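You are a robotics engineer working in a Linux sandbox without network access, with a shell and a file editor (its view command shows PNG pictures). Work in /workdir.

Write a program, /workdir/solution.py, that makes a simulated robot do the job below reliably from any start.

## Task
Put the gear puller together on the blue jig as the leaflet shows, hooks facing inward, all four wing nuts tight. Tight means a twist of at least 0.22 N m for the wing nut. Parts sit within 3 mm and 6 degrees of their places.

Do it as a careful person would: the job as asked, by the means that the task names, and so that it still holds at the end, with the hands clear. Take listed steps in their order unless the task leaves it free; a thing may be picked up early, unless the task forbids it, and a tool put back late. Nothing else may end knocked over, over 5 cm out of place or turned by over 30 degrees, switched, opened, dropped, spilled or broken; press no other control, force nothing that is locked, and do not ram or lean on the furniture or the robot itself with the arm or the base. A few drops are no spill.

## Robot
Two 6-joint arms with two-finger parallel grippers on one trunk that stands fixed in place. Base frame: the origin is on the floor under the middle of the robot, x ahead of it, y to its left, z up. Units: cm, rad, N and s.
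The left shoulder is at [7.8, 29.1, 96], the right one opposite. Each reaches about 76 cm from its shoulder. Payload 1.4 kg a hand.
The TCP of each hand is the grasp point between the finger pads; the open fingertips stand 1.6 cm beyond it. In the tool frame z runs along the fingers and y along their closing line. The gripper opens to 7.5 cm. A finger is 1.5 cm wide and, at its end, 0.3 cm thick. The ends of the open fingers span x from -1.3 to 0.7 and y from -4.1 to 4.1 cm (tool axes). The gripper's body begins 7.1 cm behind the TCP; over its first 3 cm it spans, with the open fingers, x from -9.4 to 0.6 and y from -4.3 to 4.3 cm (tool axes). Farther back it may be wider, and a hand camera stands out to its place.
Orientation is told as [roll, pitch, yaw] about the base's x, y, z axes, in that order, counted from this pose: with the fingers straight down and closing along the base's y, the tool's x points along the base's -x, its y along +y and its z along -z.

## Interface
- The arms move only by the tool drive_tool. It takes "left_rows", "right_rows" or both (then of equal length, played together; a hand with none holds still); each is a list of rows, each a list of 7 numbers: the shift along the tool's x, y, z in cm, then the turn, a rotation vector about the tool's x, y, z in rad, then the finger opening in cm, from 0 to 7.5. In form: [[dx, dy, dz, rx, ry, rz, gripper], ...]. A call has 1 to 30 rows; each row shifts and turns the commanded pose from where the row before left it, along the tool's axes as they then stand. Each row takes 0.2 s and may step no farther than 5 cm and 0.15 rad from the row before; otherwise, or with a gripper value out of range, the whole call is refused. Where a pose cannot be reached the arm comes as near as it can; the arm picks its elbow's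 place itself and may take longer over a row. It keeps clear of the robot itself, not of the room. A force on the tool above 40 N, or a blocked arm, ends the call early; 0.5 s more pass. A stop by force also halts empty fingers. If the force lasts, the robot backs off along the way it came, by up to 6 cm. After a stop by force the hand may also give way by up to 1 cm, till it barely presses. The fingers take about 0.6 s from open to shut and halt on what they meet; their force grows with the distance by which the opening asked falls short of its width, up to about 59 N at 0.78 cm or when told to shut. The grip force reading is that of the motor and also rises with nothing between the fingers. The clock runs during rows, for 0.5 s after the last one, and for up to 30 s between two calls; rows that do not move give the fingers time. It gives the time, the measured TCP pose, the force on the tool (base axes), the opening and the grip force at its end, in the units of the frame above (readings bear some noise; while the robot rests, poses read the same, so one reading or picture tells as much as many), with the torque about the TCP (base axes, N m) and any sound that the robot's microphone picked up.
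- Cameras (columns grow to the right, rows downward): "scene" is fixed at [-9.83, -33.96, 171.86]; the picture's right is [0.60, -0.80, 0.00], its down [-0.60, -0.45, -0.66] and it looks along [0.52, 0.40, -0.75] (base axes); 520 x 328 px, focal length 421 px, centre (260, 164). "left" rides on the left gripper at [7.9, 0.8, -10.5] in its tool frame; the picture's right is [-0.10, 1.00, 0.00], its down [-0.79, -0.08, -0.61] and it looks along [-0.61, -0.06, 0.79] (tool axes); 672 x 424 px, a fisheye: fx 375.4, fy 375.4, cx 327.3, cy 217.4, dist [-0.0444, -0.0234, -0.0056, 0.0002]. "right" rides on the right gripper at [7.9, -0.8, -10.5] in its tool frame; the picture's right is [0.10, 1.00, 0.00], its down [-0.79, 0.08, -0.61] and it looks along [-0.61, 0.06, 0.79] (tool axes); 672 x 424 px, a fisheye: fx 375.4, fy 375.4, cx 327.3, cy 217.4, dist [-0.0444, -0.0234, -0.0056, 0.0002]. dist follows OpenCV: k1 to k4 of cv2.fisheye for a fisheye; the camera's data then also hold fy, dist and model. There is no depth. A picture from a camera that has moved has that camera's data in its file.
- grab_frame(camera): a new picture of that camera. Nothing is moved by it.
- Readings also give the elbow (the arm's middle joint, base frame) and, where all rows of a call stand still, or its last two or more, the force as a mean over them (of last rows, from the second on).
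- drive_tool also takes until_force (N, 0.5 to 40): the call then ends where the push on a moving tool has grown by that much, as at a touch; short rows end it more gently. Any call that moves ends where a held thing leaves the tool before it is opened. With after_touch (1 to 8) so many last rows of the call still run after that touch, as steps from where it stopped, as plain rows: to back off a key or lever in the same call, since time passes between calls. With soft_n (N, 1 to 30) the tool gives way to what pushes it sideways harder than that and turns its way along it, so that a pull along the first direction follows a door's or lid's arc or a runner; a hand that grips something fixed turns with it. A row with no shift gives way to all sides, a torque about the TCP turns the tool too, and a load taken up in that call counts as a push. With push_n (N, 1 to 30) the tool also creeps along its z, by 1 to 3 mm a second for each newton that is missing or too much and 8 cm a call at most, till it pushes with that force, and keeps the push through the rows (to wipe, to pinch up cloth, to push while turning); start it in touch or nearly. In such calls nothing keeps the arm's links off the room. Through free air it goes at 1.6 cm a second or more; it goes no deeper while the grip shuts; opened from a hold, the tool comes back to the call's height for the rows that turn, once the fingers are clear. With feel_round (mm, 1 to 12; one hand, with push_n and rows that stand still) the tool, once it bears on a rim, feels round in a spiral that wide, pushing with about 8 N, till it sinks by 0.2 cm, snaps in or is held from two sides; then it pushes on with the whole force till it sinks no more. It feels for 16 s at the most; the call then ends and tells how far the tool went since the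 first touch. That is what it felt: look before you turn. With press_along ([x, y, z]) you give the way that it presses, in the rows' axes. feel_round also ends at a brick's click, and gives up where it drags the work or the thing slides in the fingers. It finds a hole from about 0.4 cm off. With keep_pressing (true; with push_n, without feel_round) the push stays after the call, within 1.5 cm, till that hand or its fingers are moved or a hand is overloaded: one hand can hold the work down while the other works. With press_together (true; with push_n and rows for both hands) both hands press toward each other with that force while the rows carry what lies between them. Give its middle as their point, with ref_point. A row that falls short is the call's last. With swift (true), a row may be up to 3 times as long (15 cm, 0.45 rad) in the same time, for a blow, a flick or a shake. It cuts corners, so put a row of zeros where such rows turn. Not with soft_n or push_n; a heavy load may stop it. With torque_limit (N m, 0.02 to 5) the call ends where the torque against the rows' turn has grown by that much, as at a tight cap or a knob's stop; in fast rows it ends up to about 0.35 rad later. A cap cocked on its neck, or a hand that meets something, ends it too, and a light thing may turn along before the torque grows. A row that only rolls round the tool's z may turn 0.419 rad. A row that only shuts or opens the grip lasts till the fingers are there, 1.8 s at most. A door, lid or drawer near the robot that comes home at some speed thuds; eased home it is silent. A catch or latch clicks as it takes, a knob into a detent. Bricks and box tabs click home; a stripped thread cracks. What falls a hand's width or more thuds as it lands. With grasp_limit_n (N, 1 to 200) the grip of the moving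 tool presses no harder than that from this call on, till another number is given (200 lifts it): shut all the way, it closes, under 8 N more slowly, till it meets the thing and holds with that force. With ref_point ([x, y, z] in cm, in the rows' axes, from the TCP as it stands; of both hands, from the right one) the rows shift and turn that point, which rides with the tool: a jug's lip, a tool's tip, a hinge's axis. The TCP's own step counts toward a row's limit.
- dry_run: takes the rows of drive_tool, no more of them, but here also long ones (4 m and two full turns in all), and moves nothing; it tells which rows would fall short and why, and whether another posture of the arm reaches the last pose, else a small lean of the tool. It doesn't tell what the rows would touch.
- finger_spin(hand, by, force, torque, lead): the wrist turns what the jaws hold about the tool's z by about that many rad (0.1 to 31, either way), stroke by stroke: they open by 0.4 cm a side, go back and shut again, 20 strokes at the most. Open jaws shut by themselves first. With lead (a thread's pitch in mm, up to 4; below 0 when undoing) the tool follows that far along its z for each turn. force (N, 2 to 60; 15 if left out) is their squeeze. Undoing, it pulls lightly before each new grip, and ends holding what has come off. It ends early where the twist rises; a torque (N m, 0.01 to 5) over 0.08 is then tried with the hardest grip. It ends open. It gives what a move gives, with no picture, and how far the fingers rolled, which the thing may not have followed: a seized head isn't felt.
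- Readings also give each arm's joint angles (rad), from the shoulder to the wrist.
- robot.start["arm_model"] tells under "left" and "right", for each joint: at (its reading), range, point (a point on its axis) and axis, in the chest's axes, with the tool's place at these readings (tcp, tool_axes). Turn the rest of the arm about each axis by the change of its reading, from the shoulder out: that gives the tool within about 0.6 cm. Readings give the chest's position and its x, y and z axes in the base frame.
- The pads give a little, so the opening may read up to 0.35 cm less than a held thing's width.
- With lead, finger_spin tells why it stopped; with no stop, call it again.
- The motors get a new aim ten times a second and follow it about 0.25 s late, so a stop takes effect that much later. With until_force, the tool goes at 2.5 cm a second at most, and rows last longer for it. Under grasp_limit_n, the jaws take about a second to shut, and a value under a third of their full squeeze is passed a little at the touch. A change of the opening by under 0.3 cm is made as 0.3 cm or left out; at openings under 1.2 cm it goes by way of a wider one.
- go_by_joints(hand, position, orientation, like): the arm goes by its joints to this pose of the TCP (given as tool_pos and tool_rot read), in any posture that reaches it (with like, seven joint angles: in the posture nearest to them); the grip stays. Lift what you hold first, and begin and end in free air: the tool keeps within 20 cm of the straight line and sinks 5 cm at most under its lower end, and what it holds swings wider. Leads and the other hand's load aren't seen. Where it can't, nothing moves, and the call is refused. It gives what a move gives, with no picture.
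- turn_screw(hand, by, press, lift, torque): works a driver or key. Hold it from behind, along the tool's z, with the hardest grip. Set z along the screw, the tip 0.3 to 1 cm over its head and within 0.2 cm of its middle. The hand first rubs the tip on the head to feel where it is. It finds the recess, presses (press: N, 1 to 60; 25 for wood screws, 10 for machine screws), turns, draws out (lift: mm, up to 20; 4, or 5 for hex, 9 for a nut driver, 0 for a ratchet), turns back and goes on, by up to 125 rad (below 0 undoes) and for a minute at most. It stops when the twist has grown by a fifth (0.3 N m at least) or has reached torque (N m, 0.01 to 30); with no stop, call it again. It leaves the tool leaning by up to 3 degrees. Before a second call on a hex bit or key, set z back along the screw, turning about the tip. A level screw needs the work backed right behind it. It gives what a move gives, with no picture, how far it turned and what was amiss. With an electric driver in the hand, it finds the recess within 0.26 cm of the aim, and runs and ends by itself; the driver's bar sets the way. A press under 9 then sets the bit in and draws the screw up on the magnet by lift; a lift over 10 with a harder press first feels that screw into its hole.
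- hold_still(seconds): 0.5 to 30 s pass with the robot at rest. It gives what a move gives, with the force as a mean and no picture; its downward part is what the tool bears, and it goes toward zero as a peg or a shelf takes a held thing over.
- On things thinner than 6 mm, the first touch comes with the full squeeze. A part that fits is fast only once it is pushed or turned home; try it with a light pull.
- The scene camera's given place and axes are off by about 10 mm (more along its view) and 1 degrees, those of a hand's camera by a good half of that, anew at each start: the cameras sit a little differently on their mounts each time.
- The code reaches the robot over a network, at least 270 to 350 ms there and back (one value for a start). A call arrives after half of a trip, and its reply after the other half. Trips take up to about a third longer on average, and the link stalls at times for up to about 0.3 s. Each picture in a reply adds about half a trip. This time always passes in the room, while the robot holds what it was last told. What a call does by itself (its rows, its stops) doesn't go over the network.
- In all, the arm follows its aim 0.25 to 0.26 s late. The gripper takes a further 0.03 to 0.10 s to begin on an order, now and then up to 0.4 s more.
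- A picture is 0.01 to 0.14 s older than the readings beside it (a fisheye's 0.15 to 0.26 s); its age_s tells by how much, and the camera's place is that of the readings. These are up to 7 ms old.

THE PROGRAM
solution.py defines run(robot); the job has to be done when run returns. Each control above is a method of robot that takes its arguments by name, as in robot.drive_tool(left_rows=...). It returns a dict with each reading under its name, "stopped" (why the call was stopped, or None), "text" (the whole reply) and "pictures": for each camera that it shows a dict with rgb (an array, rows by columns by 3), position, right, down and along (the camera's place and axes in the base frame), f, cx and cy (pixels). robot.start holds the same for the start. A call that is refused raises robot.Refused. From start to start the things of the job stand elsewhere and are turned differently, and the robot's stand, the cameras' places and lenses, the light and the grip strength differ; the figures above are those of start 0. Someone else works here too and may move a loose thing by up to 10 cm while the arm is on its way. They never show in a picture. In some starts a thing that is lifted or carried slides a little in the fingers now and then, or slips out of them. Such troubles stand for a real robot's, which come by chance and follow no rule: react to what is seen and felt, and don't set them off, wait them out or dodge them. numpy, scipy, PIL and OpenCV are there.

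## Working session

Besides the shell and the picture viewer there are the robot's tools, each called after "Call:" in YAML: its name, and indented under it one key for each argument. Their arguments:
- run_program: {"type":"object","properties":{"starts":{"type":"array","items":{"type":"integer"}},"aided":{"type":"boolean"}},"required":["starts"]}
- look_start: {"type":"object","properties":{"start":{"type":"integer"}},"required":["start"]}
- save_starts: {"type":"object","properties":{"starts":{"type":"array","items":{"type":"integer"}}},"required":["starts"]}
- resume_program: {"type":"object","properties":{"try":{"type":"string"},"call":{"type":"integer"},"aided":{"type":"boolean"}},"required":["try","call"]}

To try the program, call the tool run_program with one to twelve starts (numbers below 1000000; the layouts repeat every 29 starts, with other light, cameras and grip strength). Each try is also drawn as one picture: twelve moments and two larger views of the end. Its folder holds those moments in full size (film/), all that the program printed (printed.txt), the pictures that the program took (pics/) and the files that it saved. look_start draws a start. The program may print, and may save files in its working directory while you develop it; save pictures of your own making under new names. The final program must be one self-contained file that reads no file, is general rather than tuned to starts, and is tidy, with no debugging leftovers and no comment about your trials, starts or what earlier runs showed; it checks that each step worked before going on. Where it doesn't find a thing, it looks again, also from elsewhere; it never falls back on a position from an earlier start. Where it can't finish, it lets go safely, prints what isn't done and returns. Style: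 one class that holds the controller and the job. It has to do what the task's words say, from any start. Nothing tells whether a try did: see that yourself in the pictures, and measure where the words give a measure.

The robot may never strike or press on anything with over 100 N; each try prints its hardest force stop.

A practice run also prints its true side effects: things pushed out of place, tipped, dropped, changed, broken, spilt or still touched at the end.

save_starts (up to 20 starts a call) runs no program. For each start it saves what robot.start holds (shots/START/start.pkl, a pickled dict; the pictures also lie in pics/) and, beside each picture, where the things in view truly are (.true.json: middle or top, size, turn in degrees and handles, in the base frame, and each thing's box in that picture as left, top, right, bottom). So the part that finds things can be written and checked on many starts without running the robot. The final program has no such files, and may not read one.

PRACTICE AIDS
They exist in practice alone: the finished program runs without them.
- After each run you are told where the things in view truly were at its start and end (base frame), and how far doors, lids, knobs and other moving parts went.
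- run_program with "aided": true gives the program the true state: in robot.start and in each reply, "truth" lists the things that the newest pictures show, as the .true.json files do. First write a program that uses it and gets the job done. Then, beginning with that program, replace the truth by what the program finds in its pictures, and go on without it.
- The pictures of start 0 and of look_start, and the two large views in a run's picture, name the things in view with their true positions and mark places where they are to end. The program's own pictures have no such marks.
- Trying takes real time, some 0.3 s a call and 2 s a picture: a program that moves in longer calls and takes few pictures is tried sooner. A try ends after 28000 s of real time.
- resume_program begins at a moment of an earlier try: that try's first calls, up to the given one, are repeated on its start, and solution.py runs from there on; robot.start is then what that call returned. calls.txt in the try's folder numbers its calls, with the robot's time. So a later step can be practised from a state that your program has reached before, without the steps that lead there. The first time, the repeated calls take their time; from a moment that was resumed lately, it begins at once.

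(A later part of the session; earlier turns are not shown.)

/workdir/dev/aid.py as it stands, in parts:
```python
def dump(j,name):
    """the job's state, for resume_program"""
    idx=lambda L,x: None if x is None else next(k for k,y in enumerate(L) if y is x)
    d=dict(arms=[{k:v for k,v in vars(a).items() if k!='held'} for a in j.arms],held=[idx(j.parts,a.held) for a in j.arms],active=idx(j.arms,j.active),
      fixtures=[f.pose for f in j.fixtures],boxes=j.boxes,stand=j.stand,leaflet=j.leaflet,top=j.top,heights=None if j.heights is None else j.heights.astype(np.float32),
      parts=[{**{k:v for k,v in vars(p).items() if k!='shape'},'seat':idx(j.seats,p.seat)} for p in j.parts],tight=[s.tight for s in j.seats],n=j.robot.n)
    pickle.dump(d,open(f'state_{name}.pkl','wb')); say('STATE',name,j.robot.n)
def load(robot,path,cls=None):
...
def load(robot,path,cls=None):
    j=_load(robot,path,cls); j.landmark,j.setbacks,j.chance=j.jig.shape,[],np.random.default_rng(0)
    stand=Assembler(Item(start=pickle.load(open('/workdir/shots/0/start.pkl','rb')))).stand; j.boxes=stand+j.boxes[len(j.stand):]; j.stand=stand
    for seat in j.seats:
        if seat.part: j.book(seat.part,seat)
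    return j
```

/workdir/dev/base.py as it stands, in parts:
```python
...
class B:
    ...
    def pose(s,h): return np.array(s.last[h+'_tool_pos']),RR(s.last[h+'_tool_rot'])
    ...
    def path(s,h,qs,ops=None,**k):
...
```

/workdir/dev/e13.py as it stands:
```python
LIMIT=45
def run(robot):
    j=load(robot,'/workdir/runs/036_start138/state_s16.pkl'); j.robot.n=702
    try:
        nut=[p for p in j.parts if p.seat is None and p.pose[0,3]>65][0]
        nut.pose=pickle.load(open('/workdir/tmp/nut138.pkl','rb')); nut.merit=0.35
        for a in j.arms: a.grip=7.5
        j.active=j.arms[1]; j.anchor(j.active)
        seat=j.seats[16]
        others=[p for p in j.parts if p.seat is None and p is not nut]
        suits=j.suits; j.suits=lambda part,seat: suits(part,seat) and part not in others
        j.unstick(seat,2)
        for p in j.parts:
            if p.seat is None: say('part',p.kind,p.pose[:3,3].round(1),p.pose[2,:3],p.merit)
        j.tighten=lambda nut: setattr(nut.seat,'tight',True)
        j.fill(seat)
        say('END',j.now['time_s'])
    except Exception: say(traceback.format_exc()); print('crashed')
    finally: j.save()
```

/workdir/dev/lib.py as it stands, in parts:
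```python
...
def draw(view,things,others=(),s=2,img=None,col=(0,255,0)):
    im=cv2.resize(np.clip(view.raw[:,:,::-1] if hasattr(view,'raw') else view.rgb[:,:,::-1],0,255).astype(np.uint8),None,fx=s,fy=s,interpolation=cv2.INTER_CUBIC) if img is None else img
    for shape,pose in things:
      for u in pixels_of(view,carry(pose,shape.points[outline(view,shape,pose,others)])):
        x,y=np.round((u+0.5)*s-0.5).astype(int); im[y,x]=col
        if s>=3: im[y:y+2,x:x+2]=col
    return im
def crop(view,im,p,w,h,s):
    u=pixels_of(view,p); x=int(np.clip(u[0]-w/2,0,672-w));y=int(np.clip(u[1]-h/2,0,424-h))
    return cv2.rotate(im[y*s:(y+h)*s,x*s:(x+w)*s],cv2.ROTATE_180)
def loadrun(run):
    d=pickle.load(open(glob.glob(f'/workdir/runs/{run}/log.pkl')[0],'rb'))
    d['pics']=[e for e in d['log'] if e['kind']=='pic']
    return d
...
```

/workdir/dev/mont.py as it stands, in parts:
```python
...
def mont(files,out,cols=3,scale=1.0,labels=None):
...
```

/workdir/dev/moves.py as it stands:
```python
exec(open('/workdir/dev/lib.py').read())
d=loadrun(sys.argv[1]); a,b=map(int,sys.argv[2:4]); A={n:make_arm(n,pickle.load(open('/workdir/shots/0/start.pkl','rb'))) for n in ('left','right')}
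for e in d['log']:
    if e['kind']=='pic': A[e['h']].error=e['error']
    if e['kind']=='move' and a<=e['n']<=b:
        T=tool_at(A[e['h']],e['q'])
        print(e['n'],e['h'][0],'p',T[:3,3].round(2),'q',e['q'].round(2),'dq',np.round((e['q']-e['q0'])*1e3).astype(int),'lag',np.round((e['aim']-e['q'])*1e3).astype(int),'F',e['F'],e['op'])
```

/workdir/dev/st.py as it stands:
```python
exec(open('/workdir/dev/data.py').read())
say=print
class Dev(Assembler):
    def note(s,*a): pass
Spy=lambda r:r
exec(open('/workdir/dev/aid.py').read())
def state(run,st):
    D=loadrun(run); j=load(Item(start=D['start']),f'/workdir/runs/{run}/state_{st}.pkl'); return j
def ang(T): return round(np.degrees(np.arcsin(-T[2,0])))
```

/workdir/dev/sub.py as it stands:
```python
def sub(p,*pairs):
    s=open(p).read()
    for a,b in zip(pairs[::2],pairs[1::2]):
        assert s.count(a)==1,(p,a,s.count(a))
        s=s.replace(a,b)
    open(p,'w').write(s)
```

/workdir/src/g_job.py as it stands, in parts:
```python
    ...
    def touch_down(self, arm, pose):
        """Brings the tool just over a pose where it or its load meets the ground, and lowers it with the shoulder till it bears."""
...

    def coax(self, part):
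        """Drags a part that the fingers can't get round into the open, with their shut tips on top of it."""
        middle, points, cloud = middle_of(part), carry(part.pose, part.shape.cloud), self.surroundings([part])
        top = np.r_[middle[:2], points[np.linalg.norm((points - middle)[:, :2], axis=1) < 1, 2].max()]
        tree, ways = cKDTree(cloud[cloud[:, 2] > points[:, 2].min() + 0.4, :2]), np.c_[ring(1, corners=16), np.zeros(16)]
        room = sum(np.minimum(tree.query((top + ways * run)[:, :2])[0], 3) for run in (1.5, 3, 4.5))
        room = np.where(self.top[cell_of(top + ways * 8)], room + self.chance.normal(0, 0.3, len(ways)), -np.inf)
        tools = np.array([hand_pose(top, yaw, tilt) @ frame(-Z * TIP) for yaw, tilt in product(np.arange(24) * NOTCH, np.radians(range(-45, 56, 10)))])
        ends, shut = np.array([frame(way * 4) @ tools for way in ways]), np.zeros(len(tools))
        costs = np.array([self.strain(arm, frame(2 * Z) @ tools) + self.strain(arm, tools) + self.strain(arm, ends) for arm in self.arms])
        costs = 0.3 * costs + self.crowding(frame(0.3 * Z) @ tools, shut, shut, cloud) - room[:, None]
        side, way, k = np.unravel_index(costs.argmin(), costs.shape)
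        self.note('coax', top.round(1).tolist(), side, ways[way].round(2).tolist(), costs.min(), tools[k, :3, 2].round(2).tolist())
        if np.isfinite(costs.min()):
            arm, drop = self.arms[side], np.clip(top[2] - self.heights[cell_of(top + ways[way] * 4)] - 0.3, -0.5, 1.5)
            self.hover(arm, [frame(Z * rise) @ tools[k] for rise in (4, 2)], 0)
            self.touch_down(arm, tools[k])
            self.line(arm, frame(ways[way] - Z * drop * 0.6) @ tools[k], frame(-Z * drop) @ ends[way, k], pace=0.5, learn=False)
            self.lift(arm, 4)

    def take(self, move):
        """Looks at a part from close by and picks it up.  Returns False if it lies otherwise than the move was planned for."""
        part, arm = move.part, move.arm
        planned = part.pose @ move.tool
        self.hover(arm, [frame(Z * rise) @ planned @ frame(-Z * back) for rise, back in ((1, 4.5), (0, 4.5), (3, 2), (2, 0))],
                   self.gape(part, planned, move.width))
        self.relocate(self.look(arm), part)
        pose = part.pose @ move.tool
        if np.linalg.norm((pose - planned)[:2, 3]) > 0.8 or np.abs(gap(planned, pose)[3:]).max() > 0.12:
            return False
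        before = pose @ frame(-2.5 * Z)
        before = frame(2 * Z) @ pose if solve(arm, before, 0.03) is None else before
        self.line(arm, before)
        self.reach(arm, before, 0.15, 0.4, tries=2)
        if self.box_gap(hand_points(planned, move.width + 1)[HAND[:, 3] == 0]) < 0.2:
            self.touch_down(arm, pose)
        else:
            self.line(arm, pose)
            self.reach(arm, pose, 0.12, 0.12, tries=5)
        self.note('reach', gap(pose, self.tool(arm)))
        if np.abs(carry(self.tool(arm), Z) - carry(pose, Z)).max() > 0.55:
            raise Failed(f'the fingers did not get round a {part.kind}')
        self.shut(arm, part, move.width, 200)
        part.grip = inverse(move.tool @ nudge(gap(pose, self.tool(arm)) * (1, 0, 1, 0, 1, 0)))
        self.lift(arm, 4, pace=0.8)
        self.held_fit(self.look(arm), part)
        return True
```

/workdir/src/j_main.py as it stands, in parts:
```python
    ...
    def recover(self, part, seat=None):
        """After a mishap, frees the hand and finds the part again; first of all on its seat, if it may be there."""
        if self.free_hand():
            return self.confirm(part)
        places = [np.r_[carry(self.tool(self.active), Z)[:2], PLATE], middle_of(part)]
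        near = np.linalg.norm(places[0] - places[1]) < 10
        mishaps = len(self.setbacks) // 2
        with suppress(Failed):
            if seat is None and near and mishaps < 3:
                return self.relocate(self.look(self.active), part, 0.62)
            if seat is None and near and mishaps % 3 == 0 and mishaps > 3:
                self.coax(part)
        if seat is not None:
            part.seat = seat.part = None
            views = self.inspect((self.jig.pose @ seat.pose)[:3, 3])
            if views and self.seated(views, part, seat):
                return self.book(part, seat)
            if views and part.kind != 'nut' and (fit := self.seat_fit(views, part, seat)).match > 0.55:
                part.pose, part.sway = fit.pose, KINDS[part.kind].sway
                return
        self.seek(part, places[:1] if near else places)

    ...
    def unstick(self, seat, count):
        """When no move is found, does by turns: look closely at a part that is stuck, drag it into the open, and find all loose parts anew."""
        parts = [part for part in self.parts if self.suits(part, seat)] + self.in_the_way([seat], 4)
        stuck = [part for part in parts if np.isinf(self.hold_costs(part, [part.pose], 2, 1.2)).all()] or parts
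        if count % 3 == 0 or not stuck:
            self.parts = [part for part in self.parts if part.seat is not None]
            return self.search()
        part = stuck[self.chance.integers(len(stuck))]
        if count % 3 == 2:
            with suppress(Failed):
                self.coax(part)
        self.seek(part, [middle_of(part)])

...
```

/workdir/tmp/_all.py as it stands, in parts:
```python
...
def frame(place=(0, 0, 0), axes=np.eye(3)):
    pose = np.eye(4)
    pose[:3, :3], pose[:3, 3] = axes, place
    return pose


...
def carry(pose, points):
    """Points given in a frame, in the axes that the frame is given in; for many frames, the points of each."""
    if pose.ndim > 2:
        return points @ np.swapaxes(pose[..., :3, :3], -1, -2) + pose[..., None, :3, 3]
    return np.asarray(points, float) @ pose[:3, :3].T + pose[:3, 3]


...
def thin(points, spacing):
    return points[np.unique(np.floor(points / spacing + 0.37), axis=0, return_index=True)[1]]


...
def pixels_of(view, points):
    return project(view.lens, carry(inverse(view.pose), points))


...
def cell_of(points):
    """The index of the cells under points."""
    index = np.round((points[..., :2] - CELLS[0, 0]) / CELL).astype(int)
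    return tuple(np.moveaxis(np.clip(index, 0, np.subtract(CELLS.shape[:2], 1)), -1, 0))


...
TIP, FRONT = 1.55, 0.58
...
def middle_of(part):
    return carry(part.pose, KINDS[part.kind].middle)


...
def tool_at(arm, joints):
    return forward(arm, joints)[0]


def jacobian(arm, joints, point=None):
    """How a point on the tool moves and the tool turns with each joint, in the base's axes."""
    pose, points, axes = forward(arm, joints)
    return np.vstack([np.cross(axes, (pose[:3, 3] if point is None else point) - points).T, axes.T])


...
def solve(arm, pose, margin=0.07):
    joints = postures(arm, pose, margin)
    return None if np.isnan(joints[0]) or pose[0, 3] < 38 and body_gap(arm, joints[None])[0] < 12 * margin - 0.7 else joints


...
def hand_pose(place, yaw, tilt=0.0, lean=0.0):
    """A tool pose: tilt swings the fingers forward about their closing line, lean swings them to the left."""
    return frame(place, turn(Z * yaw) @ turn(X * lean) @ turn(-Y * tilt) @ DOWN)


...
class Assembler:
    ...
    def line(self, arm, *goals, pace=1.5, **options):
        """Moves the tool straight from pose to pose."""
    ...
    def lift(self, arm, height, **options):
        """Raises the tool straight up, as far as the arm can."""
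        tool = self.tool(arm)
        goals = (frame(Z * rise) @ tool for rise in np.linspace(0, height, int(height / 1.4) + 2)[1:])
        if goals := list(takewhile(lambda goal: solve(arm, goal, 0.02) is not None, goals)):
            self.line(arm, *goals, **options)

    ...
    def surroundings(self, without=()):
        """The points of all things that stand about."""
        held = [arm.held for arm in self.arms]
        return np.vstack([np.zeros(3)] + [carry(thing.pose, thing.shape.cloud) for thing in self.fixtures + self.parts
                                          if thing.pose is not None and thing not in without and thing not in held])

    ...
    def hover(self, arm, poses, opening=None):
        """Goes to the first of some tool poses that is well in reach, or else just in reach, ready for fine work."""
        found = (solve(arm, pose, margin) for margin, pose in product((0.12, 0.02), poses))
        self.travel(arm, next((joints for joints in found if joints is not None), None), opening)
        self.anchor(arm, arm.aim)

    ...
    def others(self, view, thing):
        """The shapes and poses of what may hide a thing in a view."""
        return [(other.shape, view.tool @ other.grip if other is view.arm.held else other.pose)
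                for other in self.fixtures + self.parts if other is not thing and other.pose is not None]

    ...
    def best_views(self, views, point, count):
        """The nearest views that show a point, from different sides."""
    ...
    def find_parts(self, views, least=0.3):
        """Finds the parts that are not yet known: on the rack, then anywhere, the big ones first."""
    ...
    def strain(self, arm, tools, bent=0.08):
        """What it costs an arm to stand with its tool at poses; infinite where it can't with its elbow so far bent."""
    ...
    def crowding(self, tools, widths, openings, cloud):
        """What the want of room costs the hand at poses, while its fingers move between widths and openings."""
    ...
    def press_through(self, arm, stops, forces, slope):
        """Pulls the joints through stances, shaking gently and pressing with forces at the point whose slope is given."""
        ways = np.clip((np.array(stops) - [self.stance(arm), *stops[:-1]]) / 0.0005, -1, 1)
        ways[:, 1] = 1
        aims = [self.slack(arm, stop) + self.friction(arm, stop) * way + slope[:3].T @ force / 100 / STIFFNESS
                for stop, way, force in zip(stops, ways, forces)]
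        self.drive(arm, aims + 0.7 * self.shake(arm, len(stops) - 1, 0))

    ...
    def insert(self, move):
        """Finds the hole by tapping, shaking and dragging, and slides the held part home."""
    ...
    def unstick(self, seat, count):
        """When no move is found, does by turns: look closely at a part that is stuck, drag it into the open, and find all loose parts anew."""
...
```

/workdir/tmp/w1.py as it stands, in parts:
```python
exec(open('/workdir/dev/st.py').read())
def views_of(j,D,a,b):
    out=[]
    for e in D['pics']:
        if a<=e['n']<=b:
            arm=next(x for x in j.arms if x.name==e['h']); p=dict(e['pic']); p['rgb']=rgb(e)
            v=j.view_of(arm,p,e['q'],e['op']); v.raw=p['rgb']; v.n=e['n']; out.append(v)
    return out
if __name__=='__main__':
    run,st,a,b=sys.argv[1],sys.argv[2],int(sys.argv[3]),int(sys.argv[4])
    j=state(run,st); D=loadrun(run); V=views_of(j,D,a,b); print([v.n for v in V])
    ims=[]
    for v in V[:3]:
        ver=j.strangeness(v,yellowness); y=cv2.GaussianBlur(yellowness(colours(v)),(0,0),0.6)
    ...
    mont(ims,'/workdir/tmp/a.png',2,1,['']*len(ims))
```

View /workdir/runs/037_start138/film.png

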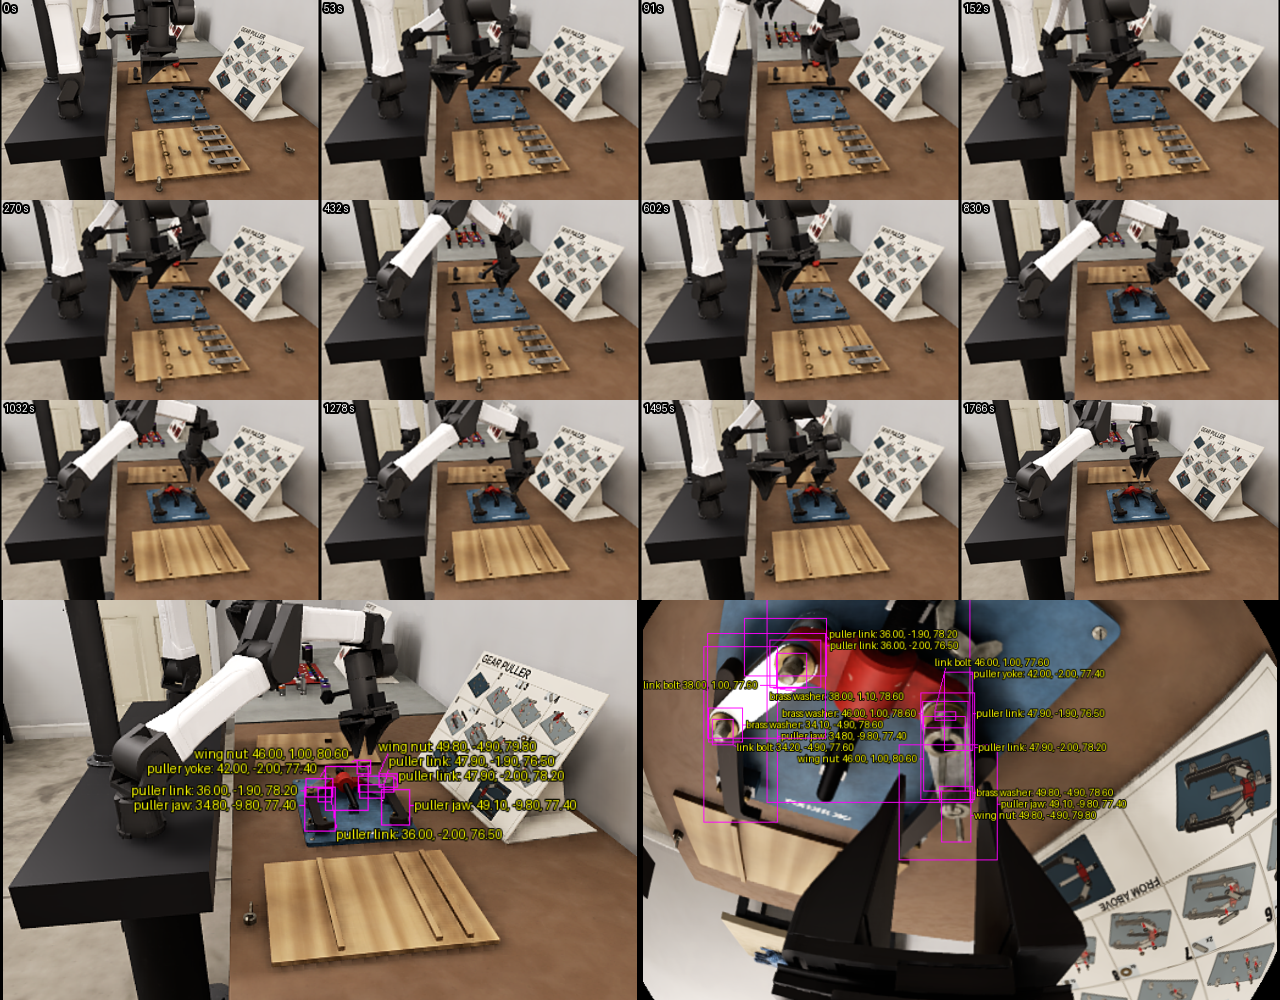

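```bash
cd /workdir; cat > tmp/c2.py <<'E'
exec(open('/workdir/tmp/w1.py').read().split("if __name__")[0])
j=state('036_start138','s16'); D=loadrun('037_start138'); j.note=lambda *a: print(*a)
gone=[p for p in j.parts if p.seat is None and p.pose[0,3]>65][0]; j.parts.remove(gone)
ims=[]
for a,b,name in((703,738,'a'),(745,757,'b')):
    V=views_of(j,D,a,b); print([v.n for v in V])
    j.find_parts(V)
    nut=j.parts.pop(); print(nut.pose.round(2),nut.merit)
    pickle.dump(nut.pose,open(f'/workdir/tmp/nut138{name}.pkl','wb'))
    for v in j.best_views(V,middle_of(nut),3):
        im=draw(v,[(nut.shape,nut.pose)],j.others(v,nut),s=3); ims.append(crop(v,im,middle_of(nut),180,140,3))
mont(ims,'/workdir/tmp/a.png',3,1,['']*len(ims))
E
python3 tmp/c2.py 2>&1 | grep -v '^identify' | tail -20; python3 dev/moves.py 037_start138 703 745 | cut -c1-200
```

```text
[716, 718, 720, 722, 724, 726, 728, 730, 732, 734, 736, 738]
[[-0.9   0.37  0.23 45.26]
 [ 0.23 -0.03  0.97  1.73]
 [ 0.37  0.93 -0.06 76.29]
 [ 0.    0.    0.    1.  ]] 0.5007879661691812
[747, 749, 751, 753, 755, 757]
[[-0.95  0.17  0.28 45.51]
 [ 0.33  0.5   0.8   1.99]
 [-0.    0.85 -0.53 76.3 ]
 [ 0.    0.    0.    1.  ]] 0.5966736292891838
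704 r p [ 24.94 -49.52 101.07] q [-0.8  -0.01  1.7   1.26  1.57 -0.  ] dq [-1525  -914   687   254  -235  -791] lag [ -7 -16  13  19 -26 -20] F [3.2, -2.1, 0.3] 7.49
706 l p [44.99  3.94 81.71] q [0.41 0.87 1.31 0.98 1.31 1.76] dq [1214  893 -410 -283 -277 1749] lag [  0  25 -21 -17 -20  22] F [-5.6, 2.5, 0.7] 0.0
708 l p [45.14  4.11 78.23] q [0.4  0.93 1.35 0.89 1.31 1.77] dq [ -5  59  40 -98   0   0] lag [ -5  27  19 -29  -3   5] F [0.8, -1.2, 3.4] 0.0
709 l p [45.13  4.   78.23] q [0.41 0.93 1.35 0.89 1.31 1.78] dq [ 4  0 -1  2  3 12] lag [-1 -6 -2  0 30 18] F [-0.1, 1.0, 0.5] 0.0
710 l p [45.14  3.99 78.22] q [0.41 0.93 1.35 0.89 1.32 1.78] dq [1 0 0 0 2 2] lag [ 0 -4 -3  0 33 22] F [-1.9, 1.4, 0.9] 0.0
711 l p [45.16  3.99 78.24] q [0.41 0.93 1.35 0.89 1.32 1.78] dq [ 0 -1  1 -1  0  0] lag [ 0 -3 -4  1 32  0] F [0.9, -0.3, 0.3] 0.0
712 l p [45.09  3.99 78.19] q [0.41 0.93 1.35 0.89 1.31 1.78] dq [ 0  2  0  2 -2  0] lag [ 0 49  4  2 16  1] F [-0.6, 1.1, 4.6] 0.0
713 l p [47.68  6.7  76.63] q [0.32 1.03 1.23 0.93 1.29 1.68] dq [ -83  101 -119   42  -22  -98] lag [ -6  24 -17  16  16 -15] F [-5.5, 0.8, 1.5] 0.0
714 l p [47.74  6.53 80.86] q [0.33 0.95 1.19 1.04 1.29 1.69] dq [  2 -73 -38 106  -2   2] lag [  0 -32 -18  17   0  -1] F [-0.5, 0.0, -2.3] 0.0
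715 l p [42.72  3.5  85.55] q [0.63 0.76 1.26 0.99 1.79 0.84] dq [ 307 -195   66  -44  499 -843] lag [  4 -34  11 -12  26 -18] F [5.9, -4.7, 0.3] 7.45
717 l p [44.91  2.08 86.47] q [0.59 1.04 0.73 1.33 1.56 0.02] dq [ -49  278 -524  341 -225 -824] lag [ -6  40 -39  34 -17 -21] F [-5.6, 2.7, -0.1] 7.45
719 l p [44.9   4.43 85.96] q [ 0.54  0.76  1.25  1.    1.35 -0.81] dq [ -49 -273  515 -330 -217 -827] lag [ -5 -39  22 -25 -23 -20] F [5.7, -3.8, 1.1] 7.45
721 l p [43.19  1.82 85.92] q [0.63 0.76 1.26 0.99 1.79 0.84] dq [  89   -6   12  -16  445 1646] lag [  7  -4 -15  11  24  23] F [-0.3, 0.3, -0.7] 7.45
723 l p [45.03  2.47 86.26] q [0.58 1.05 0.71 1.35 1.56 0.02] dq [ -47  297 -551  367 -228 -821] lag [ -6  31 -29  20 -18 -20] F [-6.5, 3.8, -2.4] 7.45
725 l p [45.09  4.56 85.93] q [ 0.53  0.76  1.25  1.    1.35 -0.81] dq [ -47 -290  539 -355 -218 -823] lag [ -7 -38  18 -21 -22 -23] F [5.5, -3.1, -0.7] 7.45
727 l p [42.85  2.03 85.99] q [0.62 0.76 1.26 1.   1.79 0.84] dq [  94   -8   11    6  443 1644] lag [  5 -34   3   3  27  24] F [3.1, -1.7, -0.5] 7.45
729 l p [45.01  2.76 86.5 ] q [0.57 1.04 0.72 1.35 1.57 0.01] dq [ -51  284 -533  345 -222 -824] lag [ -6  30 -28  19 -21 -19] F [-7.6, 4.7, -0.2] 7.45
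731 l p [45.    4.77 86.14] q [ 0.53  0.75  1.26  1.    1.35 -0.81] dq [ -46 -289  535 -354 -221 -822] lag [ -8 -37  14 -17 -22 -22] F [5.5, -3.9, 1.5] 7.45
733 l p [43.23  1.77 86.05] q [0.63 0.76 1.26 0.99 1.8  0.84] dq [  99    4   -3   -9  452 1646] lag [ 5  0 -8 11 20 24] F [-0.7, 0.2, -1.0] 7.45
735 l p [45.07  2.67 86.28] q [0.57 1.05 0.72 1.35 1.57 0.01] dq [ -53  293 -540  363 -232 -824] lag [ -5  26 -19  13 -20 -19] F [-8.1, 4.3, -1.0] 7.45
737 l p [45.03  4.68 85.95] q [ 0.53  0.76  1.26  0.99  1.34 -0.81] dq [ -46 -292  543 -359 -222 -822] lag [ -7 -39  16 -18 -21 -22] F [6.0, -3.0, 0.2] 7.45
739 l p [45.01  2.61 82.69] q [0.58 0.84 1.25 0.86 1.59 0.1 ] dq [  49   84  -13 -129  249  913] lag [  6  28 -27 -15  24  17] F [-5.0, 3.1, 0.4] 0.0
741 l p [45.16  2.66 79.02] q [0.58 0.89 1.31 0.74 1.59 0.1 ] dq [  -2   51   61 -116    0  -12] lag [  4  27  14 -17   8 -14] F [-0.4, -1.0, 2.2] 0.0
742 l p [45.14  2.54 79.05] q [0.57 0.89 1.31 0.74 1.58 0.1 ] dq [ -3   0  -1   0 -15   2] lag [  1  -7  -3   2 -19  -1] F [0.0, 0.0, 0.1] 0.0
743 l p [44.95  2.74 78.35] q [0.57 0.91 1.3  0.75 1.58 0.1 ] dq [ 0 16 -1  1  3 -2] lag [-1 32  4  3  1  2] F [-1.5, 0.7, 3.6] 0.0
744 l p [46.63  6.36 77.33] q [0.49 0.89 1.38 0.68 1.57 0.01] dq [-81 -14  72 -70 -15 -82] lag [ -5 -20  15 -17 -17 -13] F [4.3, -2.6, -1.2] 0.0
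745 l p [46.69  6.26 81.62] q [0.49 0.83 1.32 0.8  1.57 0.02] dq [  1 -68 -57 122   1   2] lag [  1 -34 -17  15   2  -2] F [-0.9, -0.1, -2.0] 0.0
```

View /workdir/tmp/a.png

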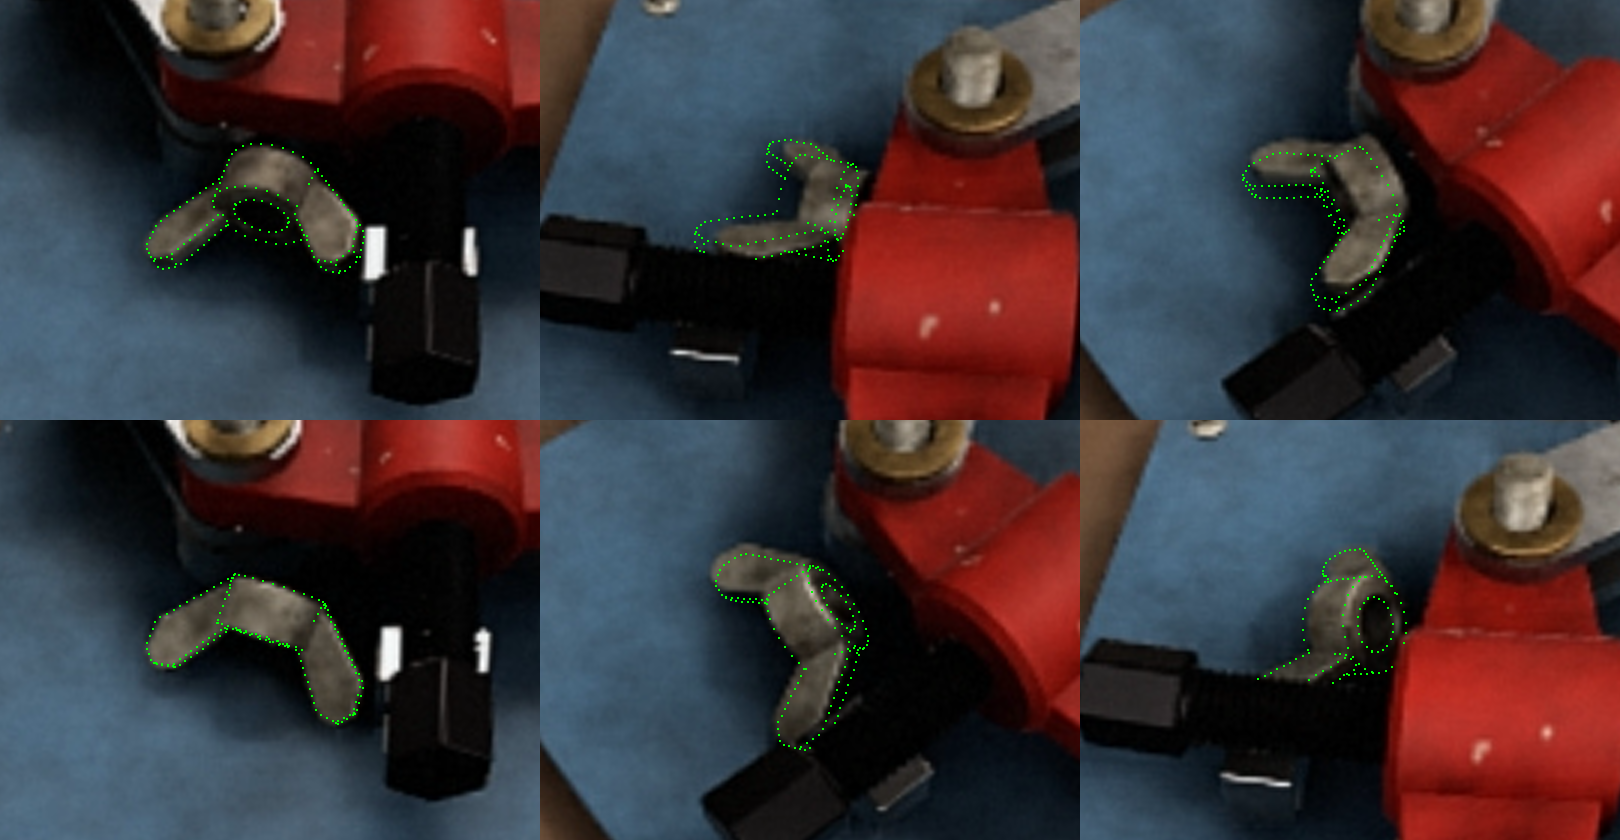

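```bash
cd /workdir; cat dev/sub.py; python3 - <<'E'
import sys; sys.path.insert(0,'dev')
from sub import sub
sub('src/g_job.py',
"""            arm, drop = self.arms[side], np.clip(top[2] - self.heights[cell_of(top + ways[way] * 4)] - 0.3, -0.5, 1.5)
            self.hover(arm, [frame(Z * rise) @ tools[k] for rise in (4, 2)], 0)
            self.touch_down(arm, tools[k])
            self.line(arm, frame(ways[way] - Z * drop * 0.6) @ tools[k], frame(-Z * drop) @ ends[way, k], pace=0.5, learn=False)
            self.lift(arm, 4)
""",
"""            arm = self.arms[side]
            self.hover(arm, [frame(Z * rise) @ tools[k] for rise in (4, 2)], 0)
            self.touch_down(arm, tools[k])
            stops = [solve(arm, frame(ways[way] * run) @ tools[k], 0.0) for run in np.linspace(-0.4, 4, 23).clip(0)]
            self.press_through(arm, stops, [-4 * Z] * len(stops), jacobian(arm, stops[0], top))
            self.lift(arm, 4)
""")
E
python3 - <<'E'
s=open('/workdir/dev/e13.py').read()
s=s.replace("""        others=[p for p in j.parts if p.seat is None and p is not nut]
        suits=j.suits; j.suits=lambda part,seat: suits(part,seat) and part not in others
        j.unstick(seat,2)
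""","""        suits=j.suits; j.suits=lambda part,seat: suits(part,seat) and not (part.pose[0,3]<25 and part.pose[1,3]<-35)
        j.unstick(seat,1)
""")
open('/workdir/dev/e13.py','w').write(s)
E
dev/build.sh dev/e13.py
```

```text
def sub(p,*pairs):
    s=open(p).read()
    for a,b in zip(pairs[::2],pairs[1::2]):
        assert s.count(a)==1,(p,a,s.count(a))
        s=s.replace(a,b)
    open(p,'w').write(s)
2278 solution.py
```

Call:
resume_program:
  try: "036_start138"
  call: 702
  aided: false

```text
start 138: the program ran to its end; ended at 2618 s after 518 calls; force stops 0; side effects: none; picture: runs/038_start138/film.png
truly, at the start (base frame, cm): puller yoke middle [54.0, 40.2, 76.6], turned 84.0 degrees; puller jaw middle [28.5, 31.0, 75.5], turned 177.0 degrees; puller jaw middle [51.4, 6.0, 75.6], turned 75.0 degrees; link bolt middle [54.3, -2.1, 76.0], turned 137.0 degrees; puller link middle [48.4, -28.3, 75.9], turned 0.0 degrees; brass washer middle [32.8, -28.3, 75.8], turned -90.0 degrees; link bolt middle [45.3, -22.7, 76.0], turned -176.0 degrees; puller link middle [48.4, -34.1, 75.9], turned 0.0 degrees; brass washer middle [32.8, -34.1, 75.8], turned -90.0 degrees; link bolt middle [25.3, -21.8, 76.0], turned 66.0 degrees; puller link middle [48.4, -39.9, 75.9], turned 0.0 degrees; brass washer middle [32.8, -39.9, 75.8], turned -90.0 degrees; link bolt middle [29.2, -51.9, 76.0], turned 13.0 degrees; puller link middle [48.4, -45.7, 75.9], turned 0.0 degrees; brass washer middle [32.8, -45.7, 75.8], turned -90.0 degrees; wing nut middle [22.2, -44.9, 75.1], turned 51.0 degrees
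truly, at the end (base frame, cm): puller yoke middle [42.0, -2.0, 77.4], turned 0.0 degrees; puller jaw middle [34.8, -9.8, 77.4], turned -179.0 degrees; puller jaw middle [49.1, -9.8, 77.4], turned -1.0 degrees; puller link middle [47.9, -1.9, 76.5], turned -57.0 degrees; brass washer middle [49.8, -4.9, 78.6], turned 120.0 degrees; link bolt middle [46.0, 1.0, 77.6], turned 180.0 degrees; puller link middle [36.0, -2.0, 76.5], turned 57.0 degrees; brass washer middle [45.9, 1.0, 78.6], turned -81.0 degrees; link bolt middle [38.0, 1.0, 77.6], turned 0.0 degrees; puller link middle [47.9, -2.0, 78.2], turned -56.0 degrees; brass washer middle [38.0, 1.1, 78.6], turned 29.0 degrees; link bolt middle [34.2, -4.9, 77.6], turned 120.0 degrees; puller link middle [36.0, -1.9, 78.2], turned 57.0 degrees; brass washer middle [34.1, -4.9, 78.6], turned 45.0 degrees; wing nut middle [22.2, -44.9, 75.1], turned 51.0 degrees; wing nut middle [49.8, -4.9, 79.8], turned 129.0 degrees
crashed
```

```bash
cd /workdir; grep -v -E 'identify.*\[\]| jig ' runs/038_start138/log.txt | grep -v -E 'identify \[ *[0-9.]+ +-[1-9][0-9]' | cut -c1-200 | head -150
```

```text
709 identify [46.   2.2] ['nut* t102 m0.35 r0.26', 'nut* t101 m0.43 r0.45']
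715 identify [46.   2.2] ['nut* t102 m0.35 r0.26', 'nut* t101 m0.43 r0.45']
715 identify [44.4  3.4] ['nut t122 m0.35 r0.34', 'nut t122 m0.49 r0.65']
721 identify [46.   2.2] ['nut* t102 m0.35 r0.26', 'nut* t101 m0.43 r0.45']
727 identify [46.   2.2] ['nut* t102 m0.35 r0.26', 'nut* t101 m0.43 r0.45']
727 identify [44.4  3.4] ['nut t122 m0.35 r0.34', 'nut t122 m0.49 r0.65']
777 review nut 0.75
777 review nut 0.68
777 identify [46.   2.2] ['nut t122 m0.41 r0.42', 'nut t122 m0.43 r0.50']
777 identify [42.8  2.6] ['nut t122 m0.40 r0.40', 'nut t122 m0.44 r0.54']
783 identify [44.8  2.2] ['nut* t97 m0.43 r0.40', 'nut* t94 m0.49 r0.57']
part nut [ 19.9 -39.6  74. ] [ 0. -0.  1.] 0.7434121689892202
part nut [ 21.1 -45.5  74. ] [0. 0. 1.] 0.6380275624385393
part nut [44.8  1.6 76.2] [ 0.43  0.9  -0.08] 0.49096934509285134
783 !! trouble no way was found to bring a nut to its place
789 identify [44.8  2.2] ['nut* t98 m0.44 r0.44', 'nut* t93 m0.48 r0.57']
789 identify [36.8 -7.4] ['nut* t50 m0.31 r0.17', 'nut* t54 m0.48 r0.33']
795 identify [44.4  2.2] ['nut* t97 m0.42 r0.41', 'nut* t91 m0.51 r0.63']
795 identify [36.8 -7.4] ['nut* t51 m0.32 r0.18', 'nut* t53 m0.46 r0.34']
795 !! trouble no way was found to bring a nut to its place
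795 coax [45.2, 2.3, 77.1] 0 [0.71, 0.71, 0.0] -8.09 [0.22, -0.13, -0.97]
807 identify [44.4  2.2] ['nut* t102 m0.43 r0.45', 'nut* t100 m0.48 r0.53']
813 identify [44.4  2.2] ['nut* t102 m0.43 r0.45', 'nut* t100 m0.48 r0.53']
813 !! trouble no way was found to bring a nut to its place
865 identify [46.   2.2] ['nut t122 m0.42 r0.46', 'nut t122 m0.46 r0.53']
879 identify [46.   2.2] ['nut t0 m0.37 r0.43', 'nut t0 m0.41 r0.56']
879 identify [44.8  2.2] ['nut* t99 m0.41 r0.40', 'nut* t100 m0.47 r0.54']
879 !! trouble no way was found to bring a nut to its place
885 identify [46.4  2.2] ['nut* t104 m0.32 r0.21', 'nut* t102 m0.46 r0.51']
891 identify [46.   1.8] ['nut* t96 m0.39 r0.33', 'nut* t95 m0.50 r0.57']
891 !! trouble no way was found to bring a nut to its place
891 coax [45.1, 2.0, 77.2] 0 [0.71, 0.71, 0.0] -7.86 [0.37, -0.21, -0.91]
907 identify [44.8  2.2] ['nut t122 m0.33 r0.35', 'nut t122 m0.45 r0.66']
907 identify [48.  -1.4] ['nut t122 m0.22 r0.13', 'nut t122 m0.31 r0.26']
913 identify [44.8  2.2] ['nut t122 m0.35 r0.36', 'nut t122 m0.42 r0.58']
913 identify [47.2  1.8] ['nut t0 m0.36 r0.40', 'nut t0 m0.35 r0.40']
919 identify [44.4  2.6] ['nut t122 m0.32 r0.32', 'nut t122 m0.43 r0.59']
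927 identify [44.4  2.6] ['nut t122 m0.32 r0.32', 'nut t122 m0.43 r0.59']
927 identify [47.2  1.8] ['nut t0 m0.36 r0.40', 'nut t0 m0.36 r0.40']
977 review nut 0.70
977 review nut 0.66
977 identify [44.8  2.2] ['nut* t105 m0.43 r0.48', 'nut* t100 m0.61 r0.88']
977 identify [42.8  2.6] ['nut t122 m0.37 r0.37', 'nut t122 m0.45 r0.63']
983 identify [44.8  2.2] ['nut t122 m0.36 r0.39', 'nut t122 m0.43 r0.61']
983 !! trouble no way was found to bring a nut to its place
1035 identify [44.8  2.2] ['nut* t95 m0.50 r0.65', 'nut* t91 m0.74 r1.17']
1043 !! trouble no way was found to bring a nut to its place
1049 identify [47.6  2.2] ['nut t122 m0.36 r0.36', 'nut t122 m0.39 r0.40']
1049 identify [40.8  0.6] ['nut t0 m0.18 r0.09', 'nut t0 m0.20 r0.13']
1055 identify [46.4  1.8] ['nut t122 m0.31 r0.25', 'nut t122 m0.38 r0.40']
1055 identify [44.4  3.4] ['nut t122 m0.36 r0.37', 'nut t122 m0.43 r0.48']
1055 identify [44.  1.] ['nut t122 m0.30 r0.24', 'nut t122 m0.38 r0.39']
1055 identify [49.2  0.6] ['nut t122 m0.36 r0.36', 'nut t122 m0.42 r0.46']
1061 identify [46.   1.8] ['nut t122 m0.31 r0.25', 'nut t122 m0.38 r0.40']
1061 identify [44.  1.] ['nut t122 m0.30 r0.24', 'nut t122 m0.38 r0.39']
1067 identify [46.   1.8] ['nut t122 m0.30 r0.24', 'nut t122 m0.34 r0.35']
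1067 identify [44.  1.] ['nut* t97 m0.32 r0.22', 'nut* t103 m0.44 r0.51']
1117 review nut 0.75
1117 review nut 0.69
1117 identify [47.2  1.8] ['nut t122 m0.41 r0.49', 'nut t122 m0.46 r0.63']
1123 identify [44.4  2.2] ['nut* t93 m0.49 r0.63', 'nut* t91 m0.54 r0.75']
1123 !! trouble no way was found to bring a nut to its place
1123 coax [45.4, 2.0, 76.9] 0 [0.38, 0.92, 0.0] -8.38 [0.25, -0.07, -0.97]
1136 identify [45.6  2.2] ['nut t122 m0.57 r0.93', 'nut t122 m0.57 r0.94']
1136 identify [43.2  1.8] ['nut t121 m0.36 r0.42', 'nut t122 m0.57 r0.93']
1142 identify [45.6  2.2] ['nut t122 m0.59 r0.99', 'nut t122 m0.59 r0.99']
1142 identify [43.2  1.8] ['nut t122 m0.37 r0.44', 'nut t122 m0.59 r0.97']
1142 !! trouble no way was found to bring a nut to its place
1194 identify [45.2  2.6] ['nut t121 m0.63 r1.08', 'nut t121 m0.64 r1.09']
1194 !! trouble no way was found to bring a nut to its place
1200 identify [45.2  2.6] ['nut t122 m0.63 r1.11', 'nut t122 m0.63 r1.10']
1200 !! trouble no way was found to bring a nut to its place
1200 coax [45.7, 2.5, 77.1] 0 [0.38, 0.92, 0.0] -8.72 [0.22, -0.13, -0.97]
1214 identify [45.2  2.6] ['nut t122 m0.58 r0.97', 'nut t122 m0.58 r0.97']
1214 identify [43.2  1.8] ['nut* t121 m0.54 r0.73', 'nut* t123 m0.57 r0.79']
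1220 identify [45.6  2.2] ['nut t122 m0.60 r1.02', 'nut t122 m0.58 r0.98']
1220 identify [43.2  1.8] ['nut t122 m0.35 r0.42', 'nut t122 m0.59 r0.99']
1220 !! trouble no way was found to bring a nut to its place
Traceback (most recent call last):
  File "solution.py", line 2275, in run
    j.fill(seat)
    ~~~~~~^^^^^^
  File "solution.py", line 2158, in fill
    self.advance(seat)
    ~~~~~~~~~~~~^^^^^^
  File "solution.py", line 2123, in advance
    move = self.next_move(seat)
  File "solution.py", line 1586, in next_move
    raise Failed(f'no way was found to bring a {seat.kind} to its place')
<run_path>.Failed: no way was found to bring a nut to its place
```

```bash
cd /workdir; python3 dev/moves.py 038_start138 795 802 | cut -c1-200;  python3 dev/moves.py 038_start138 1123 1131 | cut -c1-200; python3 dev/moves.py 038_start138 1200 1209 | cut -c1-200
```

```text
796 l p [45.02  2.32 82.66] q [0.58 0.84 1.24 0.86 1.6  0.11] dq [  51   98  -25 -136  251  920] lag [  7  25 -20 -13  23  20] F [-4.4, 3.1, 0.2] 0.0
798 l p [44.87  2.36 78.97] q [0.58 0.89 1.3  0.75 1.6  0.11] dq [   1   51   60 -104   -2   -3] lag [  1  23  20 -25  -2 -18] F [0.2, 0.2, 1.1] 0.0
799 l p [44.88  2.53 78.52] q [0.58 0.91 1.3  0.75 1.59 0.11] dq [-3 12 -4  1  0  2] lag [ 1 37  2  8  2  0] F [-3.0, 2.7, 3.4] 0.0
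800 l p [46.68  5.72 77.38] q [0.5  0.96 1.25 0.79 1.56 0.02] dq [-80  51 -50  41 -33 -89] lag [ -6  24 -14  10 -11 -13] F [-5.8, 2.6, 0.7] 0.0
801 l p [46.72  5.61 81.85] q [0.5  0.89 1.2  0.91 1.56 0.02] dq [  2 -71 -53 115   2   1] lag [  0 -26 -29  22   1   0] F [-1.6, 0.5, -3.1] 0.0
802 l p [42.65  1.84 86.22] q [0.63 0.75 1.27 1.   1.79 0.84] dq [ 130 -140   68   94  230  817] lag [  5 -31  10  20  23  22] F [4.1, -2.4, -0.9] 7.49
1124 l p [45.03  2.16 82.45] q [0.59 0.86 1.22 0.88 1.66 0.36] dq [  49   94  -29 -119  318 1171] lag [  5  29 -22 -17  23  24] F [-4.1, 3.1, 0.2] 0.0
1126 l p [45.1   2.09 78.71] q [0.59 0.91 1.28 0.76 1.66 0.37] dq [   0   52   61 -114    0   -2] lag [  3  27  15 -18   4  -5] F [0.5, -0.8, 0.7] 0.0
1127 l p [45.12  2.03 78.75] q [0.58 0.91 1.28 0.76 1.65 0.37] dq [-2  0 -2  0 -9  2] lag [ -1  -6   0   0 -22  -1] F [0.3, 0.6, 0.3] 0.0
1128 l p [45.01  2.14 78.44] q [0.58 0.92 1.28 0.77 1.66 0.36] dq [ 0  7  0  2  3 -2] lag [ 0 42  6  1  0  3] F [-2.3, 1.7, 6.0] 0.0
1129 l p [44.88  4.91 76.69] q [0.52 0.92 1.35 0.73 1.59 0.29] dq [-63   4  68 -35 -64 -72] lag [-23  15  24 -12  25 -29] F [0.4, -3.7, 4.1] 0.0
1130 l p [44.86  4.67 80.89] q [0.52 0.85 1.3  0.84 1.59 0.29] dq [  2 -72 -45 110  -5   0] lag [  0 -30 -22  22   3   0] F [-1.0, -1.1, -2.2] 0.0
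1131 l p [43.03  1.63 85.9 ] q [0.63 0.77 1.24 1.   1.79 0.85] dq [107 -82 -61 163 207 552] lag [  6 -37 -16  14  23  18] F [-1.3, 0.9, -2.4] 7.49
1201 l p [45.53  2.75 82.48] q [0.57 0.86 1.21 0.88 1.6  0.1 ] dq [  47   96  -30 -124  249  908] lag [  8  22 -17 -23  20  21] F [-4.7, 3.3, 0.2] 0.0
1203 l p [45.57  2.59 78.92] q [0.57 0.91 1.28 0.75 1.59 0.09] dq [   1   41   73 -124   -3  -12] lag [  4  27  13 -16  -6 -16] F [0.9, 0.3, 1.7] 0.0
1204 l p [45.6   2.44 78.99] q [0.57 0.91 1.28 0.75 1.58 0.09] dq [ -3   1  -4   0 -14   1] lag [  0  -4  -8   4 -19   1] F [-2.1, 1.9, -0.6] 0.0
1205 l p [45.44  2.58 78.97] q [0.57 0.91 1.28 0.76 1.58 0.09] dq [ 1  0  0  8  2 -7] lag [ -1  -1 -11  21   1 -16] F [-1.3, 0.2, 0.1] 0.0
1206 l p [45.3   2.65 78.66] q [0.57 0.91 1.28 0.76 1.58 0.09] dq [0 7 0 2 0 2] lag [ 1 44 -4  3  0  0] F [-2.3, 2.1, 4.5] 0.0
1207 l p [45.9   6.39 76.77] q [0.49 0.92 1.35 0.72 1.54 0.01] dq [-81   8  65 -35 -41 -77] lag [ -6  14  18  -8   8 -14] F [1.2, -1.2, 1.0] 0.0
1208 l p [46.16  6.07 81.08] q [0.49 0.86 1.28 0.85 1.54 0.01] dq [  2 -63 -67 122  -1   2] lag [  0 -37 -13  15  -1  -1] F [-1.1, 0.7, -2.3] 0.0
1209 l p [43.37  1.93 85.93] q [0.62 0.77 1.24 1.   1.79 0.84] dq [129 -93 -36 152 256 826] lag [  5  27 -26  21  22  23] F [-4.5, 4.4, -1.2] 7.49
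```

```bash
cd /workdir; python3 - <<'E'
s=open('src/g_job.py').read()
a=s.index("    def coax(self, part):"); b=s.index("    def take(self, move):")
new='''    def rake(self, part, count=2500):
        """Pushes a part that the fingers can't get round into the open, with their shut tips."""
        points, cloud = thin(carry(part.pose, part.shape.cloud), 0.5), self.surroundings([part])
        angles, backs, yaws, tilts = self.chance.uniform((0, 0.7, 0, -0.7), (2 * np.pi, 2, 2 * np.pi, 0.9), (count, 4)).T
        ways = np.c_[np.cos(angles), np.sin(angles), np.zeros(count)]
        starts = self.chance.choice(points, count) - ways * backs[:, None]
        starts[:, 2] = self.heights[cell_of(starts)] + 0.05 + 0.6 * np.abs(np.sin(tilts))
        runs = np.linspace(0, backs + 3, 24)[..., None] * ways
        tools = np.array([[hand_pose(*values) @ frame(-Z * TIP) for values in zip(starts + run, yaws, tilts)] for run in runs[[0, 8, 16, 23]]])
        tree = cKDTree(cloud[cloud[:, 2] > points[:, 2].min() + 0.3])
        room = sum(tree.query(points[::len(points) // 40 + 1] + ways[:, None] * run)[0].min(1).clip(0, 2) for run in (0.7, 1.5, 3))
        costs = np.array([0.3 * self.strain(arm, np.array([frame(2 * Z) @ tools[0], *tools])).max(0) for arm in self.arms])
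        costs += np.abs(np.cross(ways, middle_of(part) - starts)[:, 2]) - 2 * room + np.where(self.top[cell_of(starts + 9 * ways)], 0, np.inf)
        for stage, things in zip(tools, (self.surroundings(), cloud, cloud, cloud)):
            if len(k := np.flatnonzero(np.isfinite(costs).any(0))):
                costs[:, k] += self.crowding(stage[k], 0 * k, 0 * k, things)
        side, k = np.unravel_index(costs.argmin(), costs.shape)
        self.note('rake', starts[k].round(1).tolist(), side, ways[k].round(2).tolist(), backs[k], costs.min(), tools[0, k, :3, 2].round(2).tolist(), np.isfinite(costs).sum())
        if np.isfinite(costs.min()):
            arm, tool = self.arms[side], tools[0, k]
            self.hover(arm, [frame(Z * rise) @ tool for rise in (4, 2)], 0)
            self.touch_down(arm, tool)
            stops = [stop for run in runs[:, k] if (stop := solve(arm, frame(run) @ tool, 0.0)) is not None]
            self.press_through(arm, stops, [ways[k] - Z] * len(stops), jacobian(arm, stops[0], starts[k]))
            self.lift(arm, 4)

'''
open('src/g_job.py','w').write(s[:a]+new+s[b:])
s=open('src/j_main.py').read().replace('self.coax(','self.rake(').replace('drag it into the open','rake it into the open')
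open('src/j_main.py','w').write(s)
E
cat > tmp/c3.py <<'E'
exec(open('/workdir/tmp/w1.py').read().split("if __name__")[0])
j=state('036_start138','s16'); D=loadrun('037_start138'); j.note=lambda *a: print(*a)
nut=[p for p in j.parts if p.seat is None and p.pose[0,3]>65][0]
ims=[]
for name,(a,b) in (('',(716,720)),('a',(716,720)),('b',(747,751))):
    nut.pose=pickle.load(open(f'/workdir/tmp/nut138{name}.pkl','rb'))
    v=views_of(j,D,a,b)[1]
    for _ in range(3):
        calls=[]
        j.hover=lambda *a,**k: None; j.touch_down=lambda arm,T: calls.append(T); j.press_through=lambda arm,stops,*a: calls.append(tool_at(arm,stops[-1])); j.lift=lambda *a,**k:None
        t=time.time(); j.rake(nut); print(time.time()-t)
        im=draw(v,[(nut.shape,nut.pose)],j.others(v,nut),s=3)
        if calls:
            for T,col in zip(calls,((0,255,255),(255,0,255))):
                P=pixels_of(v,carry(T,np.array([(-.48,-.33,TIP),(.58,-.33,TIP),(.58,.33,TIP),(-.48,.33,TIP)])))
                cv2.polylines(im,[np.int32(P*3)],True,col,2)
        ims.append(crop(v,im,middle_of(nut),180,140,3))
mont(ims,'/workdir/tmp/a.png',3,1,['']*len(ims))
E
python3 tmp/c3.py
```

```text
rake [45.2, 1.1, 78.2] 0 [0.8, 0.6, 0.0] 1.207007286718883 -4.3819543502582325 [-0.18, -0.45, -0.87] 211
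1.7820582389831543
rake [44.3, 0.6, 78.2] 0 [0.66, 0.75, 0.0] 0.758150360697743 -4.318948531880745 [-0.19, -0.49, -0.85] 183
1.8498380184173584
rake [43.4, -0.1, 79.1] 0 [0.7, 0.71, 0.0] 1.9032003490915037 -4.683598803542208 [0.1, -0.57, -0.81] 221
1.8549869060516357
rake [44.4, 1.1, 78.2] 0 [0.81, 0.58, 0.0] 1.0785230646598418 -5.7733962617097845 [-0.06, -0.48, -0.88] 153
1.6022183895111084
rake [43.3, 0.7, 79.0] 0 [0.8, 0.61, 0.0] 1.814848749423325 -5.768804366728151 [-0.29, -0.29, -0.91] 141
1.6141357421875
rake [44.7, 1.0, 78.2] 0 [0.81, 0.59, 0.0] 1.3976595487128325 -5.460869088471577 [0.01, -0.56, -0.83] 170
1.8029484748840332
rake [44.5, 0.9, 78.1] 0 [0.62, 0.79, 0.0] 1.2070898590279229 -6.976520970998978 [0.04, -0.41, -0.91] 131
1.8926057815551758
rake [43.4, 1.5, 78.9] 0 [0.84, 0.54, 0.0] 1.5501035621860488 -6.262104091723547 [-0.09, -0.25, -0.96] 106
1.6745641231536865
rake [44.9, 0.8, 78.1] 0 [0.41, 0.91, 0.0] 0.8651387355853911 -6.147143977768577 [0.04, -0.29, -0.96] 118
1.7460029125213623
```

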